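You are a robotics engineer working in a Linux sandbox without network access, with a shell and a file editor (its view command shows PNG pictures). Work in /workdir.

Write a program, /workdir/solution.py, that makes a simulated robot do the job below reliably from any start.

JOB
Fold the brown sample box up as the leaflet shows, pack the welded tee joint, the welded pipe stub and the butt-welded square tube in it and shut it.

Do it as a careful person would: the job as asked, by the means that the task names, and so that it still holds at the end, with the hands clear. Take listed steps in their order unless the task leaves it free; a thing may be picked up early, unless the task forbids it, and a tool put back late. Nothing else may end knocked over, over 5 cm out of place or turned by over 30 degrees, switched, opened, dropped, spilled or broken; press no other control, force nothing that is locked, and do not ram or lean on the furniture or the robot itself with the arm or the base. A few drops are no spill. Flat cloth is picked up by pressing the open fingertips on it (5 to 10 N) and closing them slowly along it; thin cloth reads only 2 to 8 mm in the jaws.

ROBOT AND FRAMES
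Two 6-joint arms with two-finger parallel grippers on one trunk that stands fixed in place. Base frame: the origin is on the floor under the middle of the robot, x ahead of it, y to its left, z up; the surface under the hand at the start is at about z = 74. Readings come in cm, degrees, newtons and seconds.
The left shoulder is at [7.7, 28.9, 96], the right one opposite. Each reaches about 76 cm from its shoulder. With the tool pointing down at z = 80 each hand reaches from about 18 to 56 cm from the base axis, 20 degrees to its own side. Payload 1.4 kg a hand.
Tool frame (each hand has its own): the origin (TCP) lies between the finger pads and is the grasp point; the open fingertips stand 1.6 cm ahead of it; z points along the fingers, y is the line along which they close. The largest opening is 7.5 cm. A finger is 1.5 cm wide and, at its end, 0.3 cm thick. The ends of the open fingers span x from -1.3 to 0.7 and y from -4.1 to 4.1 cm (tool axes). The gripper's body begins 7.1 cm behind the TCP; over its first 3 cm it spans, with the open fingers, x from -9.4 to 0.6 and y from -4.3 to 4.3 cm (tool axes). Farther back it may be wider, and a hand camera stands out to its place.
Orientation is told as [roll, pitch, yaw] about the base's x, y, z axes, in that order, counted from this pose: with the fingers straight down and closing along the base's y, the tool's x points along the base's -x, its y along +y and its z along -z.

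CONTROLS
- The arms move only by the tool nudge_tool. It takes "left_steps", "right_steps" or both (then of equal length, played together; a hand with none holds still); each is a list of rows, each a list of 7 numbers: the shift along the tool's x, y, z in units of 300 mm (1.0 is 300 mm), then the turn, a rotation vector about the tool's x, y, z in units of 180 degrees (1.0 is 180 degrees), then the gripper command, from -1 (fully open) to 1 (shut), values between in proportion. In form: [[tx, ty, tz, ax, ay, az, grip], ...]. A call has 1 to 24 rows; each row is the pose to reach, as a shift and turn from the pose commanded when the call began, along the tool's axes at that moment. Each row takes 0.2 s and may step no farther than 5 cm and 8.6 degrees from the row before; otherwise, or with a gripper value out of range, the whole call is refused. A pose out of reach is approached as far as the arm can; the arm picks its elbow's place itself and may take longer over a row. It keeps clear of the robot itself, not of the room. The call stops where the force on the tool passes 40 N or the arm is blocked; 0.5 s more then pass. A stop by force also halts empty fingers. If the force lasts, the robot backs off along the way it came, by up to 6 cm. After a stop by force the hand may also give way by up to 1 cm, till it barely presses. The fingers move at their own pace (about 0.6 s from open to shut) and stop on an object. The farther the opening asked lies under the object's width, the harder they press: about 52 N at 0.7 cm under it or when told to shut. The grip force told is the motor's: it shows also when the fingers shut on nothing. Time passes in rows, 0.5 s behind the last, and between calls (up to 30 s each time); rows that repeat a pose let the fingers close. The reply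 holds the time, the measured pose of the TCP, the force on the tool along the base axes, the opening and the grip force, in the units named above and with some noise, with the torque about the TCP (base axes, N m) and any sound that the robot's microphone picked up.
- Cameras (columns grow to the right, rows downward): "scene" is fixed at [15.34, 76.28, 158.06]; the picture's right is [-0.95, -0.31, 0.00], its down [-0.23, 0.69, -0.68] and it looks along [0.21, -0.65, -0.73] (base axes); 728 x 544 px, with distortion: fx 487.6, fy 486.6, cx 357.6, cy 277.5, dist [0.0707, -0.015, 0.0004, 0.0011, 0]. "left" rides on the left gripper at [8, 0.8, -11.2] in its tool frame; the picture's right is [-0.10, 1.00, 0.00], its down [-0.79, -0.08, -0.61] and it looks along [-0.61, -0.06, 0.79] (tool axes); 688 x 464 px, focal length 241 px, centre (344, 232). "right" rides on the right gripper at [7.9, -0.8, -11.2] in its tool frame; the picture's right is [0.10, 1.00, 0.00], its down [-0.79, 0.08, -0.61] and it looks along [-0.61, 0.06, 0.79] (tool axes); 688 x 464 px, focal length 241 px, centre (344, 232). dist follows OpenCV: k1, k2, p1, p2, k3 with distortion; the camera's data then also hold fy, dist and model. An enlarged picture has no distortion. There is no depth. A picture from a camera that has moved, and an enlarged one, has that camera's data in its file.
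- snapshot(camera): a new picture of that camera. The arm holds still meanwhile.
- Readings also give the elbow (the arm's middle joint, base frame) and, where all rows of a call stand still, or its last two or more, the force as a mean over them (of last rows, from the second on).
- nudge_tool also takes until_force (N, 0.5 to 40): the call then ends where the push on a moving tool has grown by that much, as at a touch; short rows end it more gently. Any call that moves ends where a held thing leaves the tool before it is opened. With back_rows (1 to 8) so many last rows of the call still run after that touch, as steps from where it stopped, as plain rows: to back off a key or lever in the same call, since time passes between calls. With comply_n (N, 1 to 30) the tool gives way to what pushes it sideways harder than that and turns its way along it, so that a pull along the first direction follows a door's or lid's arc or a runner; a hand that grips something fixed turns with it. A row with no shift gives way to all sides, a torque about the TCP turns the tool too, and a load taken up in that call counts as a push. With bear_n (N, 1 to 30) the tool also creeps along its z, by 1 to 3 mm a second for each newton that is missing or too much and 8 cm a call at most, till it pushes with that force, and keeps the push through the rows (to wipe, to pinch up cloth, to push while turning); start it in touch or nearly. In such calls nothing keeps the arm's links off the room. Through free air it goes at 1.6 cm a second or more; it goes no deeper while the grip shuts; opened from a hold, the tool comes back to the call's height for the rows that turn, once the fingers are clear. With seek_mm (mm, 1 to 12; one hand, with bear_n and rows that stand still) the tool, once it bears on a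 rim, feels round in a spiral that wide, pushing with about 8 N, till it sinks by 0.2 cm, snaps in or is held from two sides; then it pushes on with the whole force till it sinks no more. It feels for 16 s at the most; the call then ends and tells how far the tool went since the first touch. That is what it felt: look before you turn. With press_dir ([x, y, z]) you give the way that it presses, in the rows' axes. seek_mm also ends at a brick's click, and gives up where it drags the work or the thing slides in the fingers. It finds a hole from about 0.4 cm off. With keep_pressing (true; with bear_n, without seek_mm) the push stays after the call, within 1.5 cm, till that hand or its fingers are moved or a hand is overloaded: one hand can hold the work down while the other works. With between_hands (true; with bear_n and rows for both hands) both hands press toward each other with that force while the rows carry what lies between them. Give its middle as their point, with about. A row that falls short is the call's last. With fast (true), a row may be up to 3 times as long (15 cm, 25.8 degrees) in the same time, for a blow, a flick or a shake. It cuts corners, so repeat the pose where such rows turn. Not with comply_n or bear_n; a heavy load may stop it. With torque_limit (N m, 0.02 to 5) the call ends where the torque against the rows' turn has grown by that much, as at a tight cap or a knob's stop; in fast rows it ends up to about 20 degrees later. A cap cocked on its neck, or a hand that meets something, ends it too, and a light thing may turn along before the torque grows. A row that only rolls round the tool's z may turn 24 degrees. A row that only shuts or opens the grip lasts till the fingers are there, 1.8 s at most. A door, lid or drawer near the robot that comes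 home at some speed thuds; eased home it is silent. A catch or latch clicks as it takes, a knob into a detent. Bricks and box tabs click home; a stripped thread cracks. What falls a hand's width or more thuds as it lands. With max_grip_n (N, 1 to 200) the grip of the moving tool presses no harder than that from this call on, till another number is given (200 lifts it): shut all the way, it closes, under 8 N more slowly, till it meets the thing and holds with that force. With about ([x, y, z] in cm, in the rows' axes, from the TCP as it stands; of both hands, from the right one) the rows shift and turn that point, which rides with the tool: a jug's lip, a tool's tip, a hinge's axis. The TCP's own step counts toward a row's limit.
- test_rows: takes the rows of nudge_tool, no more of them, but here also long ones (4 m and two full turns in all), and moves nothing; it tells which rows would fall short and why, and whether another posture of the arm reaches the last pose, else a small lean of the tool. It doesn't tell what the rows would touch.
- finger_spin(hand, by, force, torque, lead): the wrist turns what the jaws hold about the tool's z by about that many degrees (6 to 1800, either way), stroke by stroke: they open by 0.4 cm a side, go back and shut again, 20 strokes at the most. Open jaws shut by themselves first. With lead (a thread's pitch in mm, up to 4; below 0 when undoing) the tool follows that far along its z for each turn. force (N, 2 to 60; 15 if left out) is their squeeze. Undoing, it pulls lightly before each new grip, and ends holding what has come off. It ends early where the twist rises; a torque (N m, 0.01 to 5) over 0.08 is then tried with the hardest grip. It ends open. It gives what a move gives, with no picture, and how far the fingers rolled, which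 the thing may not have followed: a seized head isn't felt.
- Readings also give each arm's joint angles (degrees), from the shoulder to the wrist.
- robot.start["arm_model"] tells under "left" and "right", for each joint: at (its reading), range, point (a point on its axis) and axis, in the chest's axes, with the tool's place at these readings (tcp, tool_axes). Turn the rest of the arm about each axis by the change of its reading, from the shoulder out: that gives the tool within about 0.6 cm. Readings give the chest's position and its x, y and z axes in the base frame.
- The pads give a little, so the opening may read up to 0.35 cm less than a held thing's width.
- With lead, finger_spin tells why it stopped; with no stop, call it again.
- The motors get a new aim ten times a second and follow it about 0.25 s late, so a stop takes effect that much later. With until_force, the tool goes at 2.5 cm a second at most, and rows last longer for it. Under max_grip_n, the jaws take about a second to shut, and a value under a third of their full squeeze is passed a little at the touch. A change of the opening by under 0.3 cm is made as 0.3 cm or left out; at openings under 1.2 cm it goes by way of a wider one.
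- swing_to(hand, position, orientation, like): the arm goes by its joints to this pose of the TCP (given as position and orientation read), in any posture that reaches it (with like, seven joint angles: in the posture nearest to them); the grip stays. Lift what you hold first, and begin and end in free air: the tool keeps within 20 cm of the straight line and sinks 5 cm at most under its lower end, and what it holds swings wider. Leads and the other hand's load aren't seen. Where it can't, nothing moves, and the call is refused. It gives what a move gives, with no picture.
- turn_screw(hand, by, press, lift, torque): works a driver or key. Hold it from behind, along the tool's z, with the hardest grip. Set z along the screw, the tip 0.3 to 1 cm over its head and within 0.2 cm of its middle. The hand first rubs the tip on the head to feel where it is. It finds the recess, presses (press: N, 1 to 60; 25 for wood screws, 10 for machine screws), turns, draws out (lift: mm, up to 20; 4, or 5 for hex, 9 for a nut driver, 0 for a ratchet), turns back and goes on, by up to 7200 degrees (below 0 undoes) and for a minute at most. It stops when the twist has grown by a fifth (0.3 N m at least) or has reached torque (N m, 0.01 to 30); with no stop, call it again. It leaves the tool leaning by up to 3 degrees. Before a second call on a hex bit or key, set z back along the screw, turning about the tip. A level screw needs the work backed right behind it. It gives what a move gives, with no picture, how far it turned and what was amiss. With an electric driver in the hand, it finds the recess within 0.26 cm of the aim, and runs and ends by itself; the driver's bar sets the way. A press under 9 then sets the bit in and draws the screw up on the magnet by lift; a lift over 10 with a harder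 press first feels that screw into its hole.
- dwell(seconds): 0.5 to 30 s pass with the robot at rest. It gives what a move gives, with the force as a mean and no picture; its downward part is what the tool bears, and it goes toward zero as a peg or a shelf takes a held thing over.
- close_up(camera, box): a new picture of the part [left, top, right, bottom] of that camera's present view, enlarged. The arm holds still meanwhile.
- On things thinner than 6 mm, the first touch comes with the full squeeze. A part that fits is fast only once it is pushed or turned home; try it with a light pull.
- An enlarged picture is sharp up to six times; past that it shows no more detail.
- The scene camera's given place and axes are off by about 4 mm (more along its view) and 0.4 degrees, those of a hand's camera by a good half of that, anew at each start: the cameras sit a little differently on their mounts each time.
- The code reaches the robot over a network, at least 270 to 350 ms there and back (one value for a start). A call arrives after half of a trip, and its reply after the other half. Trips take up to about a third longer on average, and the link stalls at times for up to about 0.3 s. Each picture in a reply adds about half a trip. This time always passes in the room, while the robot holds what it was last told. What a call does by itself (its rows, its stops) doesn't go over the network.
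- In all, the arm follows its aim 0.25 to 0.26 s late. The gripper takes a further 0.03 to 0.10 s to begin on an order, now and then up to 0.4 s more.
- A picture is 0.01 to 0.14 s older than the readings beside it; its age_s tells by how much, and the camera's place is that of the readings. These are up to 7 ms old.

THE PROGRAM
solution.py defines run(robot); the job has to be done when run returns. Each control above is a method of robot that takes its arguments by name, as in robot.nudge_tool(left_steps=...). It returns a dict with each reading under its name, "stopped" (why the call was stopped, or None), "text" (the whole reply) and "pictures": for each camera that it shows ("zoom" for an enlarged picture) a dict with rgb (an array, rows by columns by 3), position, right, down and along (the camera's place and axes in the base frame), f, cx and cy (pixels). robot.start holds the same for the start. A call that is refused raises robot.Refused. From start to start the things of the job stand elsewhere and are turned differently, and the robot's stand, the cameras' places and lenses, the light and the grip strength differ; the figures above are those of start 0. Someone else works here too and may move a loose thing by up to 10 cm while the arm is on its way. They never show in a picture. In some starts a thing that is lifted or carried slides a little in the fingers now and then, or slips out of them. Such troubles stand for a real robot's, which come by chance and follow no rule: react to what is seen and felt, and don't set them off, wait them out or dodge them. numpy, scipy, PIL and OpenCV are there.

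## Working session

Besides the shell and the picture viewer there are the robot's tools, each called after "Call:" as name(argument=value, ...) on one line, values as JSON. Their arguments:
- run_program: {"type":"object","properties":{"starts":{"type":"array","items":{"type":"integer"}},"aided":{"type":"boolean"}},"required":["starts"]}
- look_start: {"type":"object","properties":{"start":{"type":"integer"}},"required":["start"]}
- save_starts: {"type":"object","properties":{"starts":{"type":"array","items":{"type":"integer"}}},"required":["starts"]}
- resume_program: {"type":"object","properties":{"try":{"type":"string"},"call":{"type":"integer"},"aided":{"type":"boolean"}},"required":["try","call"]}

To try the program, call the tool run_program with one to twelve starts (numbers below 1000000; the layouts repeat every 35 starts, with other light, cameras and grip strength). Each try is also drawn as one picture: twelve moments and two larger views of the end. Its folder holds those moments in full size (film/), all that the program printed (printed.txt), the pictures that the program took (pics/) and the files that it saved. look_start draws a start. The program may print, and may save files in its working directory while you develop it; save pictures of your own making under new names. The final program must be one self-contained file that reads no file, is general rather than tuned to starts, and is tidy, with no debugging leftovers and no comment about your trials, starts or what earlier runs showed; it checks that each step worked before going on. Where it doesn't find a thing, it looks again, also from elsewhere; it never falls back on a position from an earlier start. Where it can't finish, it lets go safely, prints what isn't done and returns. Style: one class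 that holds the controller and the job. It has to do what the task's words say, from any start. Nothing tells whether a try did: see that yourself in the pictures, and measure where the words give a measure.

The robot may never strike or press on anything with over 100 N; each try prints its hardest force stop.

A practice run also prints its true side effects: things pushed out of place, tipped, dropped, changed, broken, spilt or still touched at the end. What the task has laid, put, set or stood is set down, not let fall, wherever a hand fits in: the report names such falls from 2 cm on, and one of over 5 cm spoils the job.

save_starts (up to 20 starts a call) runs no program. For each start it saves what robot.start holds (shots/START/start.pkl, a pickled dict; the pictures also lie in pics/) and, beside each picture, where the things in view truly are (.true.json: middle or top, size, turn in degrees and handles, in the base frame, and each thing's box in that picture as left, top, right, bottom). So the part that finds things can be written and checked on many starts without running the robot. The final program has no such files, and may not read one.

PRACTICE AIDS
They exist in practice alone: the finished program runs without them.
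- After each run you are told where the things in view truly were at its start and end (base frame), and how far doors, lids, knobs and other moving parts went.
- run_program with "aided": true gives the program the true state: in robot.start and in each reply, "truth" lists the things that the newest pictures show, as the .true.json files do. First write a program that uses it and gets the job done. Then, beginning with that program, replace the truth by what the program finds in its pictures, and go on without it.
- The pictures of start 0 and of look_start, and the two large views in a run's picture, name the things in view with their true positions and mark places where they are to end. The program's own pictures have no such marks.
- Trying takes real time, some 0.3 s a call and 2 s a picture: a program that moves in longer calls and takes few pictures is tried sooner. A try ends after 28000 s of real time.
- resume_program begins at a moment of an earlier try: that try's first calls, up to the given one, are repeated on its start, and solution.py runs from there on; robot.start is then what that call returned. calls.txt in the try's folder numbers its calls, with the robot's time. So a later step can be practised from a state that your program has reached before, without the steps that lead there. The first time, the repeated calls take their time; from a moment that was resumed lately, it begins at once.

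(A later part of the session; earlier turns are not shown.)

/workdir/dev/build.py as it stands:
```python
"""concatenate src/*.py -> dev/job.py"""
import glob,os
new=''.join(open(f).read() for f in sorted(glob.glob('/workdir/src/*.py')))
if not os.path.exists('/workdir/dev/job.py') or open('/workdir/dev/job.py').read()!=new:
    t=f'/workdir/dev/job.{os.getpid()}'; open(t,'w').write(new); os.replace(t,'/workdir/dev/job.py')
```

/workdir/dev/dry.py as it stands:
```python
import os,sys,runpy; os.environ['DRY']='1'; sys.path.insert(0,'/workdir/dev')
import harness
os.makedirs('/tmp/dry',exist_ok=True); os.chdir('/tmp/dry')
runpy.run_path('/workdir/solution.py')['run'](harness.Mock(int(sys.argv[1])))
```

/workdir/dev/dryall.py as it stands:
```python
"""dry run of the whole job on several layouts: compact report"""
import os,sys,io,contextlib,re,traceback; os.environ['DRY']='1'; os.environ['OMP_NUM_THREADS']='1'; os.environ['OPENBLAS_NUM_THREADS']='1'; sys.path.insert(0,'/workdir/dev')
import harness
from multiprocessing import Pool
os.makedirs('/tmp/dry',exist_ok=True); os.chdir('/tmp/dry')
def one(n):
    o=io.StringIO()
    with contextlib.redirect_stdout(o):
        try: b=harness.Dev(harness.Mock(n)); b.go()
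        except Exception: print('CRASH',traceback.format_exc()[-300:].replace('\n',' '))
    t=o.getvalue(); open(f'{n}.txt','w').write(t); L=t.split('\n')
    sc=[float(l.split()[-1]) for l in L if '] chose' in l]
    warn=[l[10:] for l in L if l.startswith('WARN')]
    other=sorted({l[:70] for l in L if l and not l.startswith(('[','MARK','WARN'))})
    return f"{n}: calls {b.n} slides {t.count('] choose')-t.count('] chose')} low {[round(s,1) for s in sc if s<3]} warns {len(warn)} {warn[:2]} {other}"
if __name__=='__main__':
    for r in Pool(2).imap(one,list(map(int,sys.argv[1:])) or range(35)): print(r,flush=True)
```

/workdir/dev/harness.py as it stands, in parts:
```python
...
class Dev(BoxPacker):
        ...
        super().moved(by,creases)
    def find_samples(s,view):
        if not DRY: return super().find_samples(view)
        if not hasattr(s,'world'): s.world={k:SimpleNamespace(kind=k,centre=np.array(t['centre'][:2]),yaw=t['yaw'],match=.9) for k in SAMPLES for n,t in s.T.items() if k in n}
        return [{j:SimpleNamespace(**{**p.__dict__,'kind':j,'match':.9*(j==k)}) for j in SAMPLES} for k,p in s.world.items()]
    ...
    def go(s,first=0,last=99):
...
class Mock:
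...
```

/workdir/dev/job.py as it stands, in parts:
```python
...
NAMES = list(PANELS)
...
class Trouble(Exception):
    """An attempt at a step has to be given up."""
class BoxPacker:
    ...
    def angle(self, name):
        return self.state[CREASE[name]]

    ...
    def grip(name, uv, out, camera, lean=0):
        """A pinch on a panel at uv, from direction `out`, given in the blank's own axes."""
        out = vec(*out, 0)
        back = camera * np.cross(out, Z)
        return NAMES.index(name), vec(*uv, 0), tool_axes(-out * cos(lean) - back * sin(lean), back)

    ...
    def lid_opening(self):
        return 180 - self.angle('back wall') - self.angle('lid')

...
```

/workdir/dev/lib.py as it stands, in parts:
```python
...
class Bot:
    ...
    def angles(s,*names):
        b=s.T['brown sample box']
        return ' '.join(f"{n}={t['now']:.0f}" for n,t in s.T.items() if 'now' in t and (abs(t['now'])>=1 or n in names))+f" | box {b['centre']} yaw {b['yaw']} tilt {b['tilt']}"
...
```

```bash
cd /workdir; sed -i 's/def find_samples(s,view):/def find_samples(s,view,tint=0.):/; s/return super().find_samples(view)$/return super().find_samples(view,tint)/' dev/harness.py
timeout 200 python3 dev/dryall.py 34 19 | cut -c1-600
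cat > dev/dry_wing.py <<'E'
import os,sys,io,contextlib; os.environ['DRY']='1'; os.environ['OMP_NUM_THREADS']='1'; os.environ['OPENBLAS_NUM_THREADS']='1'; sys.path.insert(0,'/workdir/dev')
from harness import *
import harness
os.makedirs('/tmp/dry',exist_ok=True); os.chdir('/tmp/dry')
misses=int(sys.argv[1])
class F(Dev):
    left=misses
    def pinch(s,hand,grip,angles,width=4.):
        if list(angles.values())==[94] and s.left:
            s.left-=1; raise Trouble(f'the {NAMES[grip[0]]} was missed')
        super().pinch(hand,grip,angles,width)
    def fold_flap(s,names,*a): print('fold_flap',names,[round(s.angle(n)) for n in names]); super().fold_flap(names,*a)
    def tuck_flap(s): print('tuck from',s.lid_opening()); return super().tuck_flap()
    def moved(s,by,creases=None):
        if misses>1 and creases and list(creases.values())==[(45,30)]: return
        super().moved(by,creases)
o=io.StringIO()
with contextlib.redirect_stdout(o):
    b=F(harness.Mock(34)); b.go()
print('\n'.join(l[:110] for l in o.getvalue().split('\n') if l and not l.startswith(('[','MARK','WARN'))),'\nopening',b.lid_opening(),'calls',b.n)
E
timeout 200 python3 dev/dry_wing.py 1 > /tmp/a.txt 2>&1 & sleep 2; timeout 200 python3 dev/dry_wing.py 99 > /tmp/b.txt 2>&1; wait; uniq -c /tmp/a.txt; echo ---; uniq -c /tmp/b.txt
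```

```text
34: calls 467 slides 2 low [] warns 2 ['343 gap 0.4 joint 12 plat 26.4', '345 gap 0.4 joint 16 plat 26.6'] []
19: calls 508 slides 6 low [] warns 0 [] []
      1 fold_flap ['left side', 'right side'] [0, 0]
      1 fold_flap ['left side'] [0]
      1 fold_flap ['left lid wing', 'right lid wing'] [0, 0]
      1 fold_flap ['left lid wing'] [0]
      1 fold_flap ['lid flap'] [0]
      1 raise the back wall: the right lid wing was missed
      1 fold_flap ['right lid wing'] [45]
      1 tuck from 136.0 
      1 opening 0.0 calls 514
---
      1 fold_flap ['left side', 'right side'] [0, 0]
      1 fold_flap ['left side'] [0]
      1 fold_flap ['left lid wing', 'right lid wing'] [0, 0]
      1 fold_flap ['left lid wing'] [0]
      1 fold_flap ['lid flap'] [0]
      8 raise the back wall: the right lid wing was missed
     14 shut the lid: the right lid wing was missed
      1 NOT DONE shut the lid no attempt worked 
      1 opening 180.01087467248982 calls 621
```

```bash
cd /workdir; python3 dev/strip.py && cp final.py solution.py && python3 -m py_compile solution.py && echo compiled; diff solution_run112.py solution.py | grep -c '^[<>]'; grep -n "open(\|pickle\|truth\|imwrite\|self.note\|self.mark" solution.py; (timeout 120 python3 dev/dry.py 34 2>&1 | uniq -c | tail -8 | cut -c1-160)
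```

```text
lines 2051 over 120: []
compiled
19
      8 move the samples aside: the tee joint is not seen
      7 fold the sides up: the right side does not lift
      1 Not done, from this step on: fold the sides up (no attempt worked)
```

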